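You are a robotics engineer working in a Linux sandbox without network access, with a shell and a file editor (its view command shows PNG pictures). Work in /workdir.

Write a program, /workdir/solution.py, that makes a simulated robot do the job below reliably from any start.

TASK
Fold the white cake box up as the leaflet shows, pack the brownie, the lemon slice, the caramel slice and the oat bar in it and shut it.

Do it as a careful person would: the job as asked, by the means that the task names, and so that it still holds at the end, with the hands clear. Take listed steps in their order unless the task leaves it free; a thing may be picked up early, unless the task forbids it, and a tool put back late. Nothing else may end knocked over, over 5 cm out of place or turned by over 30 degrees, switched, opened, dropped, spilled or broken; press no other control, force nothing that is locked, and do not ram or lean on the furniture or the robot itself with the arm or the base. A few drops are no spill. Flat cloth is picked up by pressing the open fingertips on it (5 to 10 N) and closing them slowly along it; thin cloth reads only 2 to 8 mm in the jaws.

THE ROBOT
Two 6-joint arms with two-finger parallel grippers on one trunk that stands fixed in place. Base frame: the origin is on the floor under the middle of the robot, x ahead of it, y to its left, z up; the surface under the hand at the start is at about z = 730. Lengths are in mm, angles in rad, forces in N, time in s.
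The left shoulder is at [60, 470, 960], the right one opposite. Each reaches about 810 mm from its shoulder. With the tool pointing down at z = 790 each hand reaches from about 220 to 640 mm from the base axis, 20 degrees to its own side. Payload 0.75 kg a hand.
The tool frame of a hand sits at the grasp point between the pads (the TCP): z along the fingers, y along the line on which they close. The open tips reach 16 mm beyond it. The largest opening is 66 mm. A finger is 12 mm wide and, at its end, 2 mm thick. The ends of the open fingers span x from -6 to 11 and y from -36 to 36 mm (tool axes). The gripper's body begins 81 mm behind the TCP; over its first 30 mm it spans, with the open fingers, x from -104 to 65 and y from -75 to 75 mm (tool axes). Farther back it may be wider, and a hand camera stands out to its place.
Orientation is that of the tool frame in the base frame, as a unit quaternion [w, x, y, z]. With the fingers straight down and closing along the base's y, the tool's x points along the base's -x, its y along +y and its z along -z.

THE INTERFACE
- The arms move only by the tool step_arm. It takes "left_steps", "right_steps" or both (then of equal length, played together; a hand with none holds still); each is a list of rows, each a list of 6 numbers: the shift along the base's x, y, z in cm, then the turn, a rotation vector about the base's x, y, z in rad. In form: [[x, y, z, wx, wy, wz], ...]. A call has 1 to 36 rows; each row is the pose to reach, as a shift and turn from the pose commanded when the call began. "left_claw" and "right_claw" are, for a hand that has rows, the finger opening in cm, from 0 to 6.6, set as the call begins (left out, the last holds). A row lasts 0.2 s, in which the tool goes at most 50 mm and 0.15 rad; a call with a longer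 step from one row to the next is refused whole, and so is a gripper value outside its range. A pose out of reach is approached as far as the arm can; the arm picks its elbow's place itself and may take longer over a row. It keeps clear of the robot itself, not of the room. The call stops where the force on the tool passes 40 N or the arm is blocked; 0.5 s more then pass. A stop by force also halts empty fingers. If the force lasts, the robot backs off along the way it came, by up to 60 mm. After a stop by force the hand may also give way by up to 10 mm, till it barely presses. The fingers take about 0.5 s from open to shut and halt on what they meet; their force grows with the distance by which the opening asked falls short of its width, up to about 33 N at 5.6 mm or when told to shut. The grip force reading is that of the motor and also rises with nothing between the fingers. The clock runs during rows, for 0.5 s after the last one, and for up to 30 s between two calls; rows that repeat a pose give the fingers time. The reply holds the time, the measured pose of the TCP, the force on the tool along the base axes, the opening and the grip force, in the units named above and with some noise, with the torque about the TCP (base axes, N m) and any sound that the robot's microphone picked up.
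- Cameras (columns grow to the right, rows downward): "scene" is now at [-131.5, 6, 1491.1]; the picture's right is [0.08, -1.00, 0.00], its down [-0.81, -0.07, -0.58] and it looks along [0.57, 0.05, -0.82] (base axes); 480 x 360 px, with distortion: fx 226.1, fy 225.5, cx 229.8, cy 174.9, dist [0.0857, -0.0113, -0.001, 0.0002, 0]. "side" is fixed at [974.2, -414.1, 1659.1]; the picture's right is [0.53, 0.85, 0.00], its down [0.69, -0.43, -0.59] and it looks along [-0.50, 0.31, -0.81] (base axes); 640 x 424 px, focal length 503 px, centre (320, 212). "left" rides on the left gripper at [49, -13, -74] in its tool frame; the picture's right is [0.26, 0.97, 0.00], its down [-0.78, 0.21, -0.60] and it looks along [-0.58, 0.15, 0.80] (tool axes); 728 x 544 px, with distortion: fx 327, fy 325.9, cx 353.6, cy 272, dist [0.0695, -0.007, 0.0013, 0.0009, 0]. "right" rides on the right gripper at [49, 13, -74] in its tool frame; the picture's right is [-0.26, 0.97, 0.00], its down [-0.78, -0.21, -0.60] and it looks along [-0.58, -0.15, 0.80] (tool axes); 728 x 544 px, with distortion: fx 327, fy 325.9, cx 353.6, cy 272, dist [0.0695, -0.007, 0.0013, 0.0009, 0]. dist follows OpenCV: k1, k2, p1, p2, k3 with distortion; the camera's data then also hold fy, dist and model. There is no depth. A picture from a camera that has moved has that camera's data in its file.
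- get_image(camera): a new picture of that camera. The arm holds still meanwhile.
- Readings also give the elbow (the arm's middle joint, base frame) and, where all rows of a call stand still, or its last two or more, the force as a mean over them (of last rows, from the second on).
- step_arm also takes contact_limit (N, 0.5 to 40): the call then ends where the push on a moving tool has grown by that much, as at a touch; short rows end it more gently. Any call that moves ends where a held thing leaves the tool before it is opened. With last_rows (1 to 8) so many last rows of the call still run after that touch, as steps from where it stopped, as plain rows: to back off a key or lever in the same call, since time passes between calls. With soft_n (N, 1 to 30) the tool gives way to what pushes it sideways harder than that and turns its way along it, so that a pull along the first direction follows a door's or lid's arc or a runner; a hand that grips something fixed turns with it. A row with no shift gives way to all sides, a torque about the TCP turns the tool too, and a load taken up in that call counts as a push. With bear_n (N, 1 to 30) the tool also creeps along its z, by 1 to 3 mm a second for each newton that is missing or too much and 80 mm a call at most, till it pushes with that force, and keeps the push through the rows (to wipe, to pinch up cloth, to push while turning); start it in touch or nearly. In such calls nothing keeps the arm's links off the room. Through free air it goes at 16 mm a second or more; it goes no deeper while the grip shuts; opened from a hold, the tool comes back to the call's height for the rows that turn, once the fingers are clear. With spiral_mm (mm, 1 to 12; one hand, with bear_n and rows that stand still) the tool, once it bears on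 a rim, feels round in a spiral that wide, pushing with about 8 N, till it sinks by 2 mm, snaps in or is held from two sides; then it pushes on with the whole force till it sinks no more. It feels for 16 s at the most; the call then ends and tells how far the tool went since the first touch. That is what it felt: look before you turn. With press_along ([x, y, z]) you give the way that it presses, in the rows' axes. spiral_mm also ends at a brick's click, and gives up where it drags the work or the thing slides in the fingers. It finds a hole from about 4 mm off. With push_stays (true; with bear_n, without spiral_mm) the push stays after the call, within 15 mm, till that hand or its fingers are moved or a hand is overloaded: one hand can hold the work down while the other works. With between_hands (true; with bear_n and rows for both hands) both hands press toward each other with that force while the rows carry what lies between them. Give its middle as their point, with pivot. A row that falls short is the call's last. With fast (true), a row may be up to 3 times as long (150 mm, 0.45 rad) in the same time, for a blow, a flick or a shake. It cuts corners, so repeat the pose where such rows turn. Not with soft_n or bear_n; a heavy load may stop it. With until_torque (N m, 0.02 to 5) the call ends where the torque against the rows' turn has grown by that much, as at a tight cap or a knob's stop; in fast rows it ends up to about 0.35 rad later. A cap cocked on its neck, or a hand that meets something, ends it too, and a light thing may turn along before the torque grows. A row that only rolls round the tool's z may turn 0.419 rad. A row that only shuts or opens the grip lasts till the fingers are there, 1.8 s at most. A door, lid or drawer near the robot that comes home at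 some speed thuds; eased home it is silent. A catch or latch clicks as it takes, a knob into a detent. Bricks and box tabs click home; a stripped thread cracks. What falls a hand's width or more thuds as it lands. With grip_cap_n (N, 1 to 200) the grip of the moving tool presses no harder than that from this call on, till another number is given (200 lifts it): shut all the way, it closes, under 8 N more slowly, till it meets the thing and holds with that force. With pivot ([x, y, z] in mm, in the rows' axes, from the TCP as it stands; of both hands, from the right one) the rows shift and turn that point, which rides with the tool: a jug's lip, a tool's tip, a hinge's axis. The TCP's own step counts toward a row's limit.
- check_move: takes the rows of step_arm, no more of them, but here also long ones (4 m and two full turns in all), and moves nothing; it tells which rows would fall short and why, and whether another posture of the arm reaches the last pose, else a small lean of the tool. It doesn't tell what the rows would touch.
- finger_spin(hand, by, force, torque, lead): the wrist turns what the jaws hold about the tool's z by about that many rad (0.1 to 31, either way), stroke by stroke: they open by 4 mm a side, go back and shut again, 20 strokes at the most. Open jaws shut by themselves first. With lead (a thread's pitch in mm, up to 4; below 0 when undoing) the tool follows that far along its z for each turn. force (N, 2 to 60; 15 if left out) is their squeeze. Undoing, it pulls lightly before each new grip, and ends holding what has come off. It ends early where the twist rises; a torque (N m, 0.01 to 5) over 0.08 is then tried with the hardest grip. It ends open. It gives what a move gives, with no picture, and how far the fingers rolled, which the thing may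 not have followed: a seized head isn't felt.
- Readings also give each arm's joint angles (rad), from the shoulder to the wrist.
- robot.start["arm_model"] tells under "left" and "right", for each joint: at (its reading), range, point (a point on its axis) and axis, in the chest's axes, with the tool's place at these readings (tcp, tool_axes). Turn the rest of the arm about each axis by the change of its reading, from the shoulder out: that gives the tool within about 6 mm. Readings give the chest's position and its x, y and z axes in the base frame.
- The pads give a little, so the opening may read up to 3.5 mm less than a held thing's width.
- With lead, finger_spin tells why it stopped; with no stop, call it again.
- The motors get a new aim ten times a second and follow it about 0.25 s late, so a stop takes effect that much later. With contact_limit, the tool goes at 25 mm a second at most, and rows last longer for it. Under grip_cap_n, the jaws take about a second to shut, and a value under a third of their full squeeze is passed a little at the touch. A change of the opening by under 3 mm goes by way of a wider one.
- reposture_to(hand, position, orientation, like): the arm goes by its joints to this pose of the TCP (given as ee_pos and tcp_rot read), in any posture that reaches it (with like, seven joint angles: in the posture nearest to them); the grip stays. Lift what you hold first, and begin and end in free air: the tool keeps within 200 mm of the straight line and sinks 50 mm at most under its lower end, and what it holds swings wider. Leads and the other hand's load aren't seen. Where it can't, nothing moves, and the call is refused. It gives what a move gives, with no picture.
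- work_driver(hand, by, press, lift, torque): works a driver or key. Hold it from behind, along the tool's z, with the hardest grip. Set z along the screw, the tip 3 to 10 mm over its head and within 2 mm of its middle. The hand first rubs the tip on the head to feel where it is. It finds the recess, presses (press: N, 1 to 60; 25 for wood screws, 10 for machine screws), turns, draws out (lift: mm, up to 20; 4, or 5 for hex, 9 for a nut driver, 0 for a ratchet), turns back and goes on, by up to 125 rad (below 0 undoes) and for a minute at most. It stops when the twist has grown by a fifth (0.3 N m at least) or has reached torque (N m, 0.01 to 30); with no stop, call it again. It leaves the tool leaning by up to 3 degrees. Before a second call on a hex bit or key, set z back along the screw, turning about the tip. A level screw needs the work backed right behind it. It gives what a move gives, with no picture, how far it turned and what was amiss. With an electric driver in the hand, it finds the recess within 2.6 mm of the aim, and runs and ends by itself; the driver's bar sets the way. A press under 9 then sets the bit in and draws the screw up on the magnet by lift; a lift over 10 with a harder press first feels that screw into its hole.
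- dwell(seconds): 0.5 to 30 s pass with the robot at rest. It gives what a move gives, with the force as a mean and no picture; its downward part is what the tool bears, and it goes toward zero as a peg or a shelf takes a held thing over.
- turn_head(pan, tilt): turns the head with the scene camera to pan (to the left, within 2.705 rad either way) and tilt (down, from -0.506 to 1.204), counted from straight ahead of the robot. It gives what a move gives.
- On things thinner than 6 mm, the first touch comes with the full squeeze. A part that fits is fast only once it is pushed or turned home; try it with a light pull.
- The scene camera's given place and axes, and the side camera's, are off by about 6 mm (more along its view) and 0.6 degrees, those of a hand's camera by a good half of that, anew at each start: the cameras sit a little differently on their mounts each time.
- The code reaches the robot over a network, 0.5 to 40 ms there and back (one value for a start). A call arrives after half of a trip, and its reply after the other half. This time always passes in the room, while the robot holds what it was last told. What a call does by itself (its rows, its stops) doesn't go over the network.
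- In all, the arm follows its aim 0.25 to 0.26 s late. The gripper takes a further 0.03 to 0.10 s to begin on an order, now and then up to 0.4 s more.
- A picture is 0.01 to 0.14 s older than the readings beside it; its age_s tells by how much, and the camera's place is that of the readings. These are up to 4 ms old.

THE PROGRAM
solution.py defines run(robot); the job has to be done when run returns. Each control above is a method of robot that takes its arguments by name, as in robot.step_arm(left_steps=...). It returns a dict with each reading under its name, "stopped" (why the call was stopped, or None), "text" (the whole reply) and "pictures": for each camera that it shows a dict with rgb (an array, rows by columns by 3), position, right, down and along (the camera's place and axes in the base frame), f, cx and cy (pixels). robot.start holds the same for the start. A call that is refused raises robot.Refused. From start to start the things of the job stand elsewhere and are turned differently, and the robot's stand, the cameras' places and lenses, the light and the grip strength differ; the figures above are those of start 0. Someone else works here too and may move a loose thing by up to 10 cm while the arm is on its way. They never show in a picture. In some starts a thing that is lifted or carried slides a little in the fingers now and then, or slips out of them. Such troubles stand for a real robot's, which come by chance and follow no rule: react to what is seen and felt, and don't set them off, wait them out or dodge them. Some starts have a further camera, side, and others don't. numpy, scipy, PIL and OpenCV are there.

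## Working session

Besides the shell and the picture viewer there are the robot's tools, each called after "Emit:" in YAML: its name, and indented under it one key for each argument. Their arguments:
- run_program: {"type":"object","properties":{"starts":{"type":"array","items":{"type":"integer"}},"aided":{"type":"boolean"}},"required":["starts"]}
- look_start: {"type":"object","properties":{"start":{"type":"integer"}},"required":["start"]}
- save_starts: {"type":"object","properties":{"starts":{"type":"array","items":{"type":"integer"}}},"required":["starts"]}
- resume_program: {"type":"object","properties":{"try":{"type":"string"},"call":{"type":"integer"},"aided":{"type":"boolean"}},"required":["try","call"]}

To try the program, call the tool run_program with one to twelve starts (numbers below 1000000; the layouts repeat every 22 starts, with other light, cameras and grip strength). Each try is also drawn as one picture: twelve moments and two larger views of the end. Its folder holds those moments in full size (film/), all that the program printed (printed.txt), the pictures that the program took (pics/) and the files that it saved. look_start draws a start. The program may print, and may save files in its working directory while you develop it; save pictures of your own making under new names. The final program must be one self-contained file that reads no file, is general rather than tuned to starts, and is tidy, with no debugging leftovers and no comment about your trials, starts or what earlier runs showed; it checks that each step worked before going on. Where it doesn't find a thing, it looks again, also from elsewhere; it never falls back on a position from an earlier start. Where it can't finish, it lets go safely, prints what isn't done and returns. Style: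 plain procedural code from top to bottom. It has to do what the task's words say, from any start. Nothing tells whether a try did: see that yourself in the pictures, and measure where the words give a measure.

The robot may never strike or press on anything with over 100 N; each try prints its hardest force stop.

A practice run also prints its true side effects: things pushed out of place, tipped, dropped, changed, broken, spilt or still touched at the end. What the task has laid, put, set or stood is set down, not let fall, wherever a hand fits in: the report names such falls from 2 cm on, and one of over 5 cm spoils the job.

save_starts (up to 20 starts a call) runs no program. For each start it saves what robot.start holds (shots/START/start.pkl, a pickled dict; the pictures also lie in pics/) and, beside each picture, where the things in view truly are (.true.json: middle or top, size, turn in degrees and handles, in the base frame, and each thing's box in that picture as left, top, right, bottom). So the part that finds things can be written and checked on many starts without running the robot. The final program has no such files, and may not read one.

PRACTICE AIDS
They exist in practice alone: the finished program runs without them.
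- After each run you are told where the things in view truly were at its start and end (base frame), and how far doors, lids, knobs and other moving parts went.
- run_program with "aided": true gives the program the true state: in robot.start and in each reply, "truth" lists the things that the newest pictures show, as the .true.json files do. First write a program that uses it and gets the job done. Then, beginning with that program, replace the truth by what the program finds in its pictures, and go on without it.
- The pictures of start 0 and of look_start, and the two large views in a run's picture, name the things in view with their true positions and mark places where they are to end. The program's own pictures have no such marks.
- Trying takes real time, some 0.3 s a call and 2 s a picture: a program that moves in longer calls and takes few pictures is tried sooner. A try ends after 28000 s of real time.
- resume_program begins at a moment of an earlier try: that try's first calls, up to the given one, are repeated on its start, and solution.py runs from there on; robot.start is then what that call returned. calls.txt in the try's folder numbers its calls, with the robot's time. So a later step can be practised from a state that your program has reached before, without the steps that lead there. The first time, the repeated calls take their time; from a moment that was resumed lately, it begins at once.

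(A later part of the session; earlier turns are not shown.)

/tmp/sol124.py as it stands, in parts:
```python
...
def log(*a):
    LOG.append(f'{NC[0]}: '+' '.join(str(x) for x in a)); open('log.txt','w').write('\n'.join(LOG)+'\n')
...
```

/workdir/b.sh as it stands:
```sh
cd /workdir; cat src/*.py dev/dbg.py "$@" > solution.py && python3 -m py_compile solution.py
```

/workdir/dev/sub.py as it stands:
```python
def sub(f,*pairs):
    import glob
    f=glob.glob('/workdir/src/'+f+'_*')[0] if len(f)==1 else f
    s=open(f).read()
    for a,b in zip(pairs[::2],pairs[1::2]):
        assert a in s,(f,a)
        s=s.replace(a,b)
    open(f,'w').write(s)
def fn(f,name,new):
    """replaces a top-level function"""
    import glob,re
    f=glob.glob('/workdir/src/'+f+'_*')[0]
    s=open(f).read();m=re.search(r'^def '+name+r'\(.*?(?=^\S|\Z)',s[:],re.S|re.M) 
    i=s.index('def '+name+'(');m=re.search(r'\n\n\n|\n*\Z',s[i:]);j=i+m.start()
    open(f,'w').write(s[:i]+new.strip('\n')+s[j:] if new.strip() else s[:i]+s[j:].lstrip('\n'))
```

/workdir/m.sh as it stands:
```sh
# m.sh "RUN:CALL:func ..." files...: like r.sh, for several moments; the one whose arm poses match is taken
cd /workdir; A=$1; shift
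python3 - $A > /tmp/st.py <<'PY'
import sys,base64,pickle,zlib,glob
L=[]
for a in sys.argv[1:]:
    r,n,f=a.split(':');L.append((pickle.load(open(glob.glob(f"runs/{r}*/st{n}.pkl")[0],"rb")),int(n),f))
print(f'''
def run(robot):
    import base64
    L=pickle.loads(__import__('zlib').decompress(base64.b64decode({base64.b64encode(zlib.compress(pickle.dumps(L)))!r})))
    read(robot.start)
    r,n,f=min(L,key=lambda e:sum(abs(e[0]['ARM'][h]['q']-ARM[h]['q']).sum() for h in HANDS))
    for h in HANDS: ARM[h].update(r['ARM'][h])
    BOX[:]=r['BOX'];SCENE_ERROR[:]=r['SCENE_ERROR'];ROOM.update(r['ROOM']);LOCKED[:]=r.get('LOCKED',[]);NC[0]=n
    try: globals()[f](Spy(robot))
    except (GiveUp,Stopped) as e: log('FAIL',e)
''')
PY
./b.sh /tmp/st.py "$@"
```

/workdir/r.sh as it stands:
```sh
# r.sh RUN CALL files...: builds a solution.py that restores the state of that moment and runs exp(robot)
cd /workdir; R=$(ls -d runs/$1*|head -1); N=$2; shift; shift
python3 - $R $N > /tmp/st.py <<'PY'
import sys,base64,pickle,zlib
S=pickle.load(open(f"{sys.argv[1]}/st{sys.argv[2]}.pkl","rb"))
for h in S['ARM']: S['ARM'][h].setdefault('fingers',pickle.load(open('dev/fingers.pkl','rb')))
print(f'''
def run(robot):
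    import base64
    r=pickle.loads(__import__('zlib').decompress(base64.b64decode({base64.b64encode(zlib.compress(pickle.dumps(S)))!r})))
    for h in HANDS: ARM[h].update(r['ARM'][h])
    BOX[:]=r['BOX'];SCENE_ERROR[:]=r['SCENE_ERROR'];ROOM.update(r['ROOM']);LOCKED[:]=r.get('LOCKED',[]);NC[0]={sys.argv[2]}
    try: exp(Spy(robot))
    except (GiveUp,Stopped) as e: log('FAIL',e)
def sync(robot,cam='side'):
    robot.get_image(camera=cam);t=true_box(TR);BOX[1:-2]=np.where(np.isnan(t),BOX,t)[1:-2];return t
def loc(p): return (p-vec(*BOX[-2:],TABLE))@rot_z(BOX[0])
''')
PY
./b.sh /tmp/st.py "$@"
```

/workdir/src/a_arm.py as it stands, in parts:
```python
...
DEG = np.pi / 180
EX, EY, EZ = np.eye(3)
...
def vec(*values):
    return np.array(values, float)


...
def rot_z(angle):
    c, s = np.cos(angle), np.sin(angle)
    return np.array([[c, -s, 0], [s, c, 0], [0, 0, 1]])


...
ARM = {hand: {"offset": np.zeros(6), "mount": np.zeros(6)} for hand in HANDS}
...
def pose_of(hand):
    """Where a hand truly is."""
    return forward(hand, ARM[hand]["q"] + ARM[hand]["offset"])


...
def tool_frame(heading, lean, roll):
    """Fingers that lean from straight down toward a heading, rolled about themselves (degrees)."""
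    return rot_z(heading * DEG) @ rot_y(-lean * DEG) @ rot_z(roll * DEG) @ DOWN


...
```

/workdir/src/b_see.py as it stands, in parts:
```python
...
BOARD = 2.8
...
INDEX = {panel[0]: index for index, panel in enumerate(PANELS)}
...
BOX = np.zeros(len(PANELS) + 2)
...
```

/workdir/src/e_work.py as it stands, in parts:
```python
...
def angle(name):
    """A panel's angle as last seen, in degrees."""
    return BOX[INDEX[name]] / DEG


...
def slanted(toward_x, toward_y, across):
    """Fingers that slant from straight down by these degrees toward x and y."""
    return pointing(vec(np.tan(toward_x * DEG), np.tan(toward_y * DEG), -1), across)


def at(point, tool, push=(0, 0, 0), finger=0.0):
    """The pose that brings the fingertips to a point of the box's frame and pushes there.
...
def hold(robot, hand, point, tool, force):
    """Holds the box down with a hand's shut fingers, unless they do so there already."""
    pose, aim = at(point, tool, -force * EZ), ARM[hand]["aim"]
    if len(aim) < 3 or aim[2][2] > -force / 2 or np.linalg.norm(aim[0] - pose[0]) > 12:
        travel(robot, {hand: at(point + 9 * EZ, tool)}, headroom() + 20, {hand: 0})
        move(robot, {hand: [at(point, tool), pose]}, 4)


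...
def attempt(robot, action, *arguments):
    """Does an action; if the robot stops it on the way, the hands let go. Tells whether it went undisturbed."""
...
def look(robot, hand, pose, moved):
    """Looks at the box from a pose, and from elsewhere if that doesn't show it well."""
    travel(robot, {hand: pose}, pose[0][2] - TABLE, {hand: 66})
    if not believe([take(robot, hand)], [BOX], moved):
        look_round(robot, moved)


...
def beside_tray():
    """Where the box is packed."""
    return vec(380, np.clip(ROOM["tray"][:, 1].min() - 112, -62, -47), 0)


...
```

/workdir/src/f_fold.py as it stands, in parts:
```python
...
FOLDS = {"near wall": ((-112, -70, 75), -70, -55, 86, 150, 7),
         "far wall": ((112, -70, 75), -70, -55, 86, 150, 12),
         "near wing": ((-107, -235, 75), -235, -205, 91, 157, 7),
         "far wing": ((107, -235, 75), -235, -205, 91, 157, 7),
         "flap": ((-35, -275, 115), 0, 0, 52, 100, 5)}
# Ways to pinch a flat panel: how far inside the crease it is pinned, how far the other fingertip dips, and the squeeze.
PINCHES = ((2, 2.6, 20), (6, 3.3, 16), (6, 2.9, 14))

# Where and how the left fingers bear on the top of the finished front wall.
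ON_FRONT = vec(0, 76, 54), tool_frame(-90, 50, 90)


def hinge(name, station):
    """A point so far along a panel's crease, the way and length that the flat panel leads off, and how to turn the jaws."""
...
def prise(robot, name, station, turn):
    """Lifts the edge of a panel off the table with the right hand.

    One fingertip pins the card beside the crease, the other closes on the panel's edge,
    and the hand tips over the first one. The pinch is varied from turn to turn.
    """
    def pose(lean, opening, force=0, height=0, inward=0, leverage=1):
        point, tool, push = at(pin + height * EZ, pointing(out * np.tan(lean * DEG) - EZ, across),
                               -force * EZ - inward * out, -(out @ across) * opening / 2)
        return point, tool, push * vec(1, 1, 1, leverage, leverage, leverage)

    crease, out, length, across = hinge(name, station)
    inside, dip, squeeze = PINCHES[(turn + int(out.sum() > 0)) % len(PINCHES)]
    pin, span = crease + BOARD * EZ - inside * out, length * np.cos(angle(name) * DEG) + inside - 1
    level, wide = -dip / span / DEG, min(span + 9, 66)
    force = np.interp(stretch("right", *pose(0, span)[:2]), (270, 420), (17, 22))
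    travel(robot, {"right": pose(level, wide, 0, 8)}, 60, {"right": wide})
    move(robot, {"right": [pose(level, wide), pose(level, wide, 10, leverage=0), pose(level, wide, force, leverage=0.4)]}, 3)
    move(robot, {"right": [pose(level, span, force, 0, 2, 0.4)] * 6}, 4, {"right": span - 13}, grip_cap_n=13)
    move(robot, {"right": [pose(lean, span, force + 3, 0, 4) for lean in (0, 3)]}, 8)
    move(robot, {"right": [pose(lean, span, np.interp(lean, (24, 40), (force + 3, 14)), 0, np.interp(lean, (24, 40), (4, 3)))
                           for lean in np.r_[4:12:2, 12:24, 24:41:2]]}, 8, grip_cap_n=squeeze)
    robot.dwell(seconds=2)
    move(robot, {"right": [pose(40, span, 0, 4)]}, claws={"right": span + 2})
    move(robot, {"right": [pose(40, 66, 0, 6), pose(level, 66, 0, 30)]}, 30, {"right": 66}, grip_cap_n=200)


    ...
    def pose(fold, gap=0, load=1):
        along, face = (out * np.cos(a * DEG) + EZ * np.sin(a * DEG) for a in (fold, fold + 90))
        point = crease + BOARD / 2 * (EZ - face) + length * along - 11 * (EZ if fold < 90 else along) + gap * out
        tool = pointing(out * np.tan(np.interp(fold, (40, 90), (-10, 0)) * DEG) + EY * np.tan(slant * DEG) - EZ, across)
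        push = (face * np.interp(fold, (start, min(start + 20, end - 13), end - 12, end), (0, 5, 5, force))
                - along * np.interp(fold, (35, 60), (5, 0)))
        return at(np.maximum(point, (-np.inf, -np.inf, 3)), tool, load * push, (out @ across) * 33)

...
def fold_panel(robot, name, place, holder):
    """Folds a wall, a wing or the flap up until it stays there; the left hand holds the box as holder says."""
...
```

View /tmp/a.png

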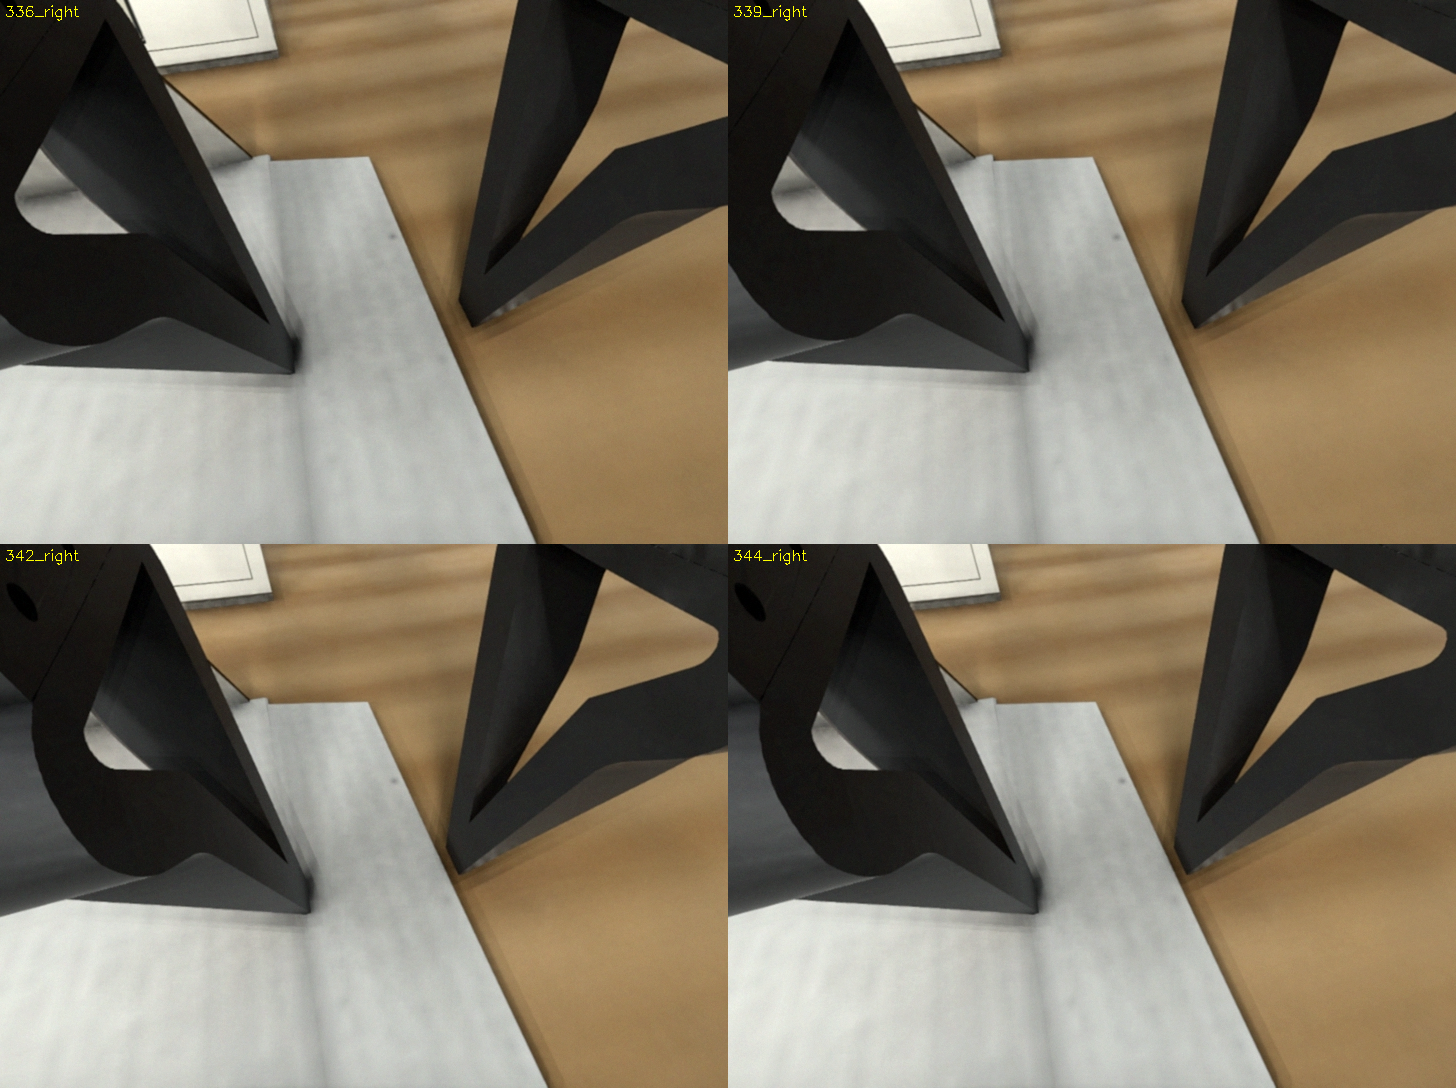

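```bash
cd /workdir && cat > /tmp/exp.py <<'E'
def t1(robot):
    global PINCHES
    for P in ((6, 3.3, 16), (6, 2.9, 14),(6,1.8,16),(6,1.0,16),(10,2,16)):
        hold(robot,'left',vec(-20, -55, BOARD), tool_frame(-70, 38, 90), 18)
        PINCHES=(P,);log(P);TRACE.append('right')
        attempt(robot,prise,'flap',0,0);TRACE.clear()
        look(robot, "right", at(FOLDS['flap'][0], slanted(0, 0, EY)), {'flap':(0,130)})
        if angle('flap')>10: break
E
./m.sh "184_start332:285:t1" /tmp/exp.py
```

```text
(no output)
```

Emit:
resume_program:
  try: "184_start332"
  call: 285

```text
start 332: the program ran to its end; ended at 894 s after 40 calls; force stops 0; side effects: bake box is still touched; picture: runs/186_start332/film.png
truly, at the start (base frame, mm): white cake box middle [279.0, -75.0, 731.0], turned 172.0 degrees; brownie middle [284.0, 217.0, 746.0], turned -106.0 degrees; white cake box inside top [279.0, -76.0, 733.0], turned 172.0 degrees; lemon slice middle [354.0, 201.0, 744.0], turned -111.0 degrees; caramel slice middle [423.0, 180.0, 745.0], turned -113.0 degrees; oat bar middle [489.0, 151.0, 745.0], turned -107.0 degrees; small steel tray middle [387.0, 187.0, 735.0], turned -109.0 degrees; chimney biscuit middle [418.0, 428.0, 766.0], turned -90.0 degrees; white cake box left side middle [405.0, -91.0, 731.0], turned to 0.0 degrees (shut 90.0, open 0.0); white cake box front wall middle [294.0, 37.0, 731.0], turned to -0.0 degrees (shut 90.0, open 0.0); white cake box left front ear middle [420.0, 20.0, 731.0], turned to -0.0 degrees (shut 90.0, open 0.0); white cake box wall top middle [297.0, 65.0, 731.0], turned to -0.0 degrees (shut 90.0, open 0.0); forked tree biscuit middle [466.0, 428.0, 776.0], turned -90.0 degrees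; white cake box inner wall middle [301.0, 93.0, 731.0], turned to -0.0 degrees (shut 90.0, open 0.0); forked tree biscuit middle [514.0, 428.0, 776.0], turned -90.0 degrees; white cake box back wall middle [264.0, -186.0, 731.0], turned to -0.0 degrees (shut 90.0, open 0.0)
truly, at the end (base frame, mm): white cake box middle [403.0, -60.0, 731.0], turned 180.0 degrees; brownie middle [284.0, 217.0, 746.0], turned -106.0 degrees; lemon slice middle [354.0, 201.0, 744.0], turned -111.0 degrees; caramel slice middle [423.0, 180.0, 745.0], turned -113.0 degrees; oat bar middle [489.0, 151.0, 745.0], turned -107.0 degrees; white cake box right back ear middle [329.0, -146.0, 757.0], turned to 84.9 degrees (shut 90.0, open 0.0); white cake box back wall middle [403.0, -172.0, 731.0], turned to 0.1 degrees (shut 90.0, open 0.0); white cake box right side middle [301.0, -60.0, 757.0], turned to 89.2 degrees (shut 90.0, open 0.0); white cake box left back ear middle [476.0, -146.0, 757.0], turned to 84.3 degrees (shut 90.0, open 0.0); white cake box left side middle [505.0, -60.0, 757.0], turned to 89.2 degrees (shut 90.0, open 0.0); white cake box lid flap middle [403.0, -380.0, 739.0], turned to 20.9 degrees (shut 90.0, open 0.0); white cake box front wall middle [403.0, 27.0, 757.0], turned to 89.4 degrees (shut 90.0, open 0.0); white cake box wall top middle [403.0, 24.0, 783.0], turned to 89.2 degrees (shut 90.0, open 0.0); white cake box right lid wing middle [306.0, -283.0, 751.0], turned to 91.1 degrees (shut 90.0, open 0.0); white cake box lid middle [403.0, -279.0, 732.0], turned to -0.1 degrees (shut 90.0, open 0.0); white cake box left lid wing middle [496.0, -283.0, 751.0], turned to 100.2 degrees (shut 90.0, open 0.0)
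truly, parts that move: white cake box left side turns from 90 (shut) to 0 (open) degrees: 0 at the start, 0 to 89.3 on the way, 89.2 at the end; white cake box front wall turns from 90 (shut) to 0 (open) degrees: -0 at the start, -0 to 89.4 on the way, 89.4 at the end; white cake box left front ear turns from 90 (shut) to 0 (open) degrees: -0 at the start, -0 to -0 on the way, -0 at the end; white cake box wall top turns from 90 (shut) to 0 (open) degrees: -0 at the start, -0 to 89.5 on the way, 89.2 at the end; white cake box inner wall turns from 90 (shut) to 0 (open) degrees: -0 at the start, -0 to -0 on the way, -0 at the end; white cake box back wall turns from 90 (shut) to 0 (open) degrees: -0 at the start, -0 to 0.2 on the way, 0.1 at the end; white cake box right back ear turns from 90 (shut) to 0 (open) degrees: 85 at the start, 84.9 to 85 on the way, 84.9 at the end; white cake box right side turns from 90 (shut) to 0 (open) degrees: 89.2 at the start, 89.2 to 89.2 on the way, 89.2 at the end
```

```bash
cd /workdir && cat runs/186_start332/log.txt | cut -c1-130
```

```text
285: (6, 3.3, 16)
285: prise flap
286:       r [ 408.8 -377.7    7.4] w57.1 g0.1 F[1.5 1.8 3. ] z[0.  3.9]
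287:       r [ 408.2 -378.6    2.6] w56.4 g0.1 F[-3.9  0.6 31.8] z[-0.1  4. ]
288:       r [ 408.9 -383.8    1.8] w47.4 g10.6 F[ -9.7 -11.7  31.2] z[-0.5  3.2]
289:       r [ 408.6 -377.6    3.8] w34.1 g0.1 F[ -4.6 -10.4  27.2] z[-0.2 -3.1]
290:       r [ 409.1 -373.2   14. ] w32.6 g0.1 F[ -2.8 -10.   17.6] z[ -1.  -36.2]
291:       r [ 409.1 -373.    14. ] w32.4 g0.0 F[ -4.1 -10.5  17.6] z[ -1.1 -36.5]
292:       r [ 408.4 -367.2   22.5] w50.4 g0.0 F[ 5.2  4.3 -3.7] z[  0.3 -37. ]
293:       r [ 409.7 -381.9   30.2] w66.1 g0.1 F[ 6.   2.4 -4.1] z[0.2 3.6]
295:   see th=1 F=90 T=86 I=94 B=-1 L=1 Fl=-1 Sn=88 Efn=90 Ebn=85 Wn=91 Sf=87 Eff=90 Ebf=84 Wf=100 x=406 y=-53 | err 
295: (6, 2.9, 14)
295: prise flap
296:       r [ 408.7 -377.9    7.5] w57.0 g0.0 F[1.2 1.2 2.4] z[-0.   3.4]
297:       r [ 407.5 -378.4    2. ] w56.7 g0.0 F[-9.8  0.5 31.9] z[-0.4  3.2]
298:       r [ 407.9 -381.9    1.7] w49.9 g10.9 F[-12.4  -9.8  31.8] z[-0.6  3. ]
299:       r [ 407.7 -374.4    3.7] w34.3 g0.0 F[-9.2 -9.1 29.2] z[-0.4 -2.6]
300:       r [ 408.5 -370.1   13.9] w33.1 g0.0 F[-4.  -8.9 16.7] z[ -0.7 -36. ]
301:       r [ 408.4 -370.    13.9] w33.2 g0.1 F[-3.5 -8.9 16.3] z[ -0.8 -36.1]
302:       r [ 408.6 -367.8   23.2] w50.0 g0.0 F[ 3.8  2.6 -4.5] z[  0.3 -37. ]
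303:       r [ 409.9 -382.7   30.9] w66.4 g0.1 F[ 5.9  1.7 -3.7] z[0.3 3.1]
305:   see th=1 F=90 T=86 I=94 B=-2 L=2 Fl=-1 Sn=88 Efn=90 Ebn=85 Wn=91 Sf=87 Eff=90 Ebf=84 Wf=100 x=406 y=-54 | err 
305: (6, 1.8, 16)
305: prise flap
306:       r [ 408.6 -376.1    9.6] w57.1 g0.1 F[1.  1.3 2.9] z[-0.   2.2]
307:       r [ 407.7 -376.4    1.7] w57.1 g0.1 F[-7.  -1.2 27.3] z[-0.3  2.3]
308:       r [ 407.6 -372.4    1.9] w48.9 g11.4 F[-9.8 -5.4 29. ] z[-0.4  2. ]
309:       r [ 408.  -372.7    3.9] w48.5 g11.1 F[-9.  -7.6 30.7] z[-0.1 -2.6]
310:       r [ 408.  -362.2   14.1] w33.7 g0.1 F[-3.4 -5.5 16.7] z[  0.1 -35.7]
311:       r [ 408.  -362.1   14.2] w33.6 g0.0 F[-2.3 -4.6 16.1] z[  0.1 -35.7]
312:       r [ 409.  -368.2   20.9] w50.5 g0.1 F[ 5.5  3.  -4.3] z[  0.3 -37. ]
313:       r [ 409.6 -381.9   32.1] w65.7 g0.0 F[ 6.9  1.8 -3.1] z[0.4 1.9]
315:   see th=1 F=90 T=86 I=94 B=-2 L=2 Fl=3 Sn=88 Efn=90 Ebn=85 Wn=91 Sf=87 Eff=90 Ebf=84 Wf=100 x=406 y=-53 | err 
315: (6, 1.0, 16)
315: prise flap
316:       r [ 408.5 -377.2   10.3] w57.6 g0.0 F[2.  0.5 2.3] z[-0.1  1.1]
317:       r [ 408.4 -377.     2.5] w57.8 g0.5 F[-4.1 -0.2 25.2] z[-0.2  1.2]
318:       r [ 408.3 -372.5    2.5] w48.3 g11.2 F[-6.3 -6.1 25.5] z[-0.2  1.1]
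319:       r [ 408.3 -372.6    4.1] w47.9 g10.7 F[-8.9 -9.3 31.4] z[-0.3 -2.6]
320:       r [ 409.5 -371.4   16.8] w39.5 g15.1 F[ -7.1 -10.9  24.1] z[ -0.6 -36.4]
321:       r [ 409.5 -371.2   16.9] w39.5 g15.1 F[ -6.2 -11.4  23.1] z[ -0.7 -36.8]
322:       r [ 409.5 -367.1   23.5] w50.2 g0.0 F[ 5.1  4.6 -5.1] z[  0.4 -36.8]
323:       r [ 409.3 -382.7   32.5] w65.9 g0.0 F[ 5.1  2.7 -3.1] z[0.2 1.1]
325:   see th=1 F=90 T=86 I=94 B=-2 L=2 Fl=21 Sn=88 Efn=90 Ebn=85 Wn=91 Sf=87 Eff=90 Ebf=84 Wf=100 x=406 y=-53 | err 
```

```bash
cd /workdir && python3 - <<'E'
import sys;sys.path.insert(0,'dev')
from sub import *
sub('f','''(6, 2.9, 14))
''','''(6, 2.9, 14))

# How much deeper than that the fingertip has to dip at each panel, as felt so far.
EXTRA_DIP = dict.fromkeys(INDEX, 0.0)
''','''    and the hand tips over the first one. The pinch is varied from turn to turn.
''','''    and the hand tips over the first one. The pinch is varied from turn to turn: it dips less if
    the pinning fingertip slid, and more if the other one passed over the edge.
''','''    crease, out, length, across = hinge(name, station)
    inside, dip''','''    def pinned_at():
        return pose_of("right")[0] @ rot_z(BOX[0]) @ out - ARM["right"]["width"] / 2

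    crease, out, length, across = hinge(name, station)
    inside, dip''','''    level, wide = -dip / span / DEG''','''    level, wide = -(dip + EXTRA_DIP[name]) / span / DEG''',
'''    move(robot, {"right": [pose(level, span, force, 0, 2, 0.4)] * 6}, 4, {"right": span - 13}, grip_cap_n=13)
''','''    before = pinned_at()
    move(robot, {"right": [pose(level, span, force, 0, 2, 0.4)] * 6}, 4, {"right": span - 13}, grip_cap_n=13)
    if pinned_at() > before + 2.5:
        EXTRA_DIP[name] -= 1.0
    elif ARM["right"]["width"] < span - 6:
        EXTRA_DIP[name] += 0.7
''')
E
cat >> dev/dbg.py <<'E'

_mv=move;PIN={}
def move(robot,ways,step=25.,claws=None,**k):
    p,w=pose_of('right')[0],ARM['right']['width'];_mv(robot,ways,step,claws,**k)
    if k.get('grip_cap_n')==13:
        f=__import__('sys')._getframe(1).f_locals
        PIN['t']=f"{f['name']} in{f['inside']} dip{f['dip']+EXTRA_DIP[f['name']]:.1f} slid{f['pinned_at']()-f['before']:.1f} w{ARM['right']['width']-f['span']:+.1f} F{ARM['right']['force'][2]:.0f}";PIN['s']=f['span']
    elif PIN and k.get('grip_cap_n') in(14,16,20): log('  see pinch',PIN.pop('t'),f"end{ARM['right']['width']-PIN.pop('s'):+.1f}")
E
cat > /tmp/exp.py <<'E'
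def t1(robot):
    place, holder = beside_tray() + vec(26, -8, 0), (vec(-20, -55, BOARD), tool_frame(-70, 38, 90), 18)
    fold_panel(robot, 'flap', place, holder)
E
./m.sh "184_start332:285:t1" /tmp/exp.py
```

```text
(no output)
```

Emit:
resume_program:
  try: "184_start332"
  call: 285

```text
start 332: the program ran to its end; ended at 878 s after 28 calls; force stops 0; side effects: bake box is still touched; picture: runs/187_start332/film.png
truly, at the start (base frame, mm): white cake box middle [279.0, -75.0, 731.0], turned 172.0 degrees; brownie middle [284.0, 217.0, 746.0], turned -106.0 degrees; white cake box inside top [279.0, -76.0, 733.0], turned 172.0 degrees; lemon slice middle [354.0, 201.0, 744.0], turned -111.0 degrees; caramel slice middle [423.0, 180.0, 745.0], turned -113.0 degrees; oat bar middle [489.0, 151.0, 745.0], turned -107.0 degrees; small steel tray middle [387.0, 187.0, 735.0], turned -109.0 degrees; chimney biscuit middle [418.0, 428.0, 766.0], turned -90.0 degrees; white cake box left side middle [405.0, -91.0, 731.0], turned to 0.0 degrees (shut 90.0, open 0.0); white cake box front wall middle [294.0, 37.0, 731.0], turned to -0.0 degrees (shut 90.0, open 0.0); white cake box left front ear middle [420.0, 20.0, 731.0], turned to -0.0 degrees (shut 90.0, open 0.0); white cake box wall top middle [297.0, 65.0, 731.0], turned to -0.0 degrees (shut 90.0, open 0.0); forked tree biscuit middle [466.0, 428.0, 776.0], turned -90.0 degrees; white cake box inner wall middle [301.0, 93.0, 731.0], turned to -0.0 degrees (shut 90.0, open 0.0); forked tree biscuit middle [514.0, 428.0, 776.0], turned -90.0 degrees; white cake box back wall middle [264.0, -186.0, 731.0], turned to -0.0 degrees (shut 90.0, open 0.0)
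truly, at the end (base frame, mm): white cake box middle [403.0, -60.0, 731.0], turned -180.0 degrees; brownie middle [284.0, 217.0, 746.0], turned -106.0 degrees; lemon slice middle [354.0, 201.0, 744.0], turned -111.0 degrees; caramel slice middle [423.0, 180.0, 745.0], turned -113.0 degrees; oat bar middle [489.0, 151.0, 745.0], turned -107.0 degrees; white cake box right back ear middle [330.0, -146.0, 757.0], turned to 84.9 degrees (shut 90.0, open 0.0); white cake box back wall middle [403.0, -172.0, 731.0], turned to 0.1 degrees (shut 90.0, open 0.0); white cake box right side middle [301.0, -60.0, 757.0], turned to 89.2 degrees (shut 90.0, open 0.0); white cake box left back ear middle [477.0, -145.0, 757.0], turned to 84.3 degrees (shut 90.0, open 0.0); white cake box lid flap middle [404.0, -370.0, 750.0], turned to 62.0 degrees (shut 90.0, open 0.0); white cake box left side middle [505.0, -59.0, 757.0], turned to 89.2 degrees (shut 90.0, open 0.0); white cake box front wall middle [402.0, 27.0, 757.0], turned to 89.4 degrees (shut 90.0, open 0.0); white cake box wall top middle [402.0, 24.0, 783.0], turned to 89.3 degrees (shut 90.0, open 0.0); white cake box right lid wing middle [307.0, -283.0, 751.0], turned to 91.1 degrees (shut 90.0, open 0.0); white cake box lid middle [404.0, -279.0, 732.0], turned to -0.1 degrees (shut 90.0, open 0.0); white cake box left lid wing middle [497.0, -282.0, 751.0], turned to 100.2 degrees (shut 90.0, open 0.0)
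truly, parts that move: white cake box left side turns from 90 (shut) to 0 (open) degrees: 0 at the start, 0 to 89.3 on the way, 89.2 at the end; white cake box front wall turns from 90 (shut) to 0 (open) degrees: -0 at the start, -0 to 89.4 on the way, 89.4 at the end; white cake box left front ear turns from 90 (shut) to 0 (open) degrees: -0 at the start, -0 to -0 on the way, -0 at the end; white cake box wall top turns from 90 (shut) to 0 (open) degrees: -0 at the start, -0 to 89.5 on the way, 89.3 at the end; white cake box inner wall turns from 90 (shut) to 0 (open) degrees: -0 at the start, -0 to -0 on the way, -0 at the end; white cake box back wall turns from 90 (shut) to 0 (open) degrees: -0 at the start, -0 to 0.2 on the way, 0.1 at the end; white cake box right back ear turns from 90 (shut) to 0 (open) degrees: 85 at the start, 84.9 to 85 on the way, 84.9 at the end; white cake box right side turns from 90 (shut) to 0 (open) degrees: 89.2 at the start, 89.2 to 89.2 on the way, 89.2 at the end
```

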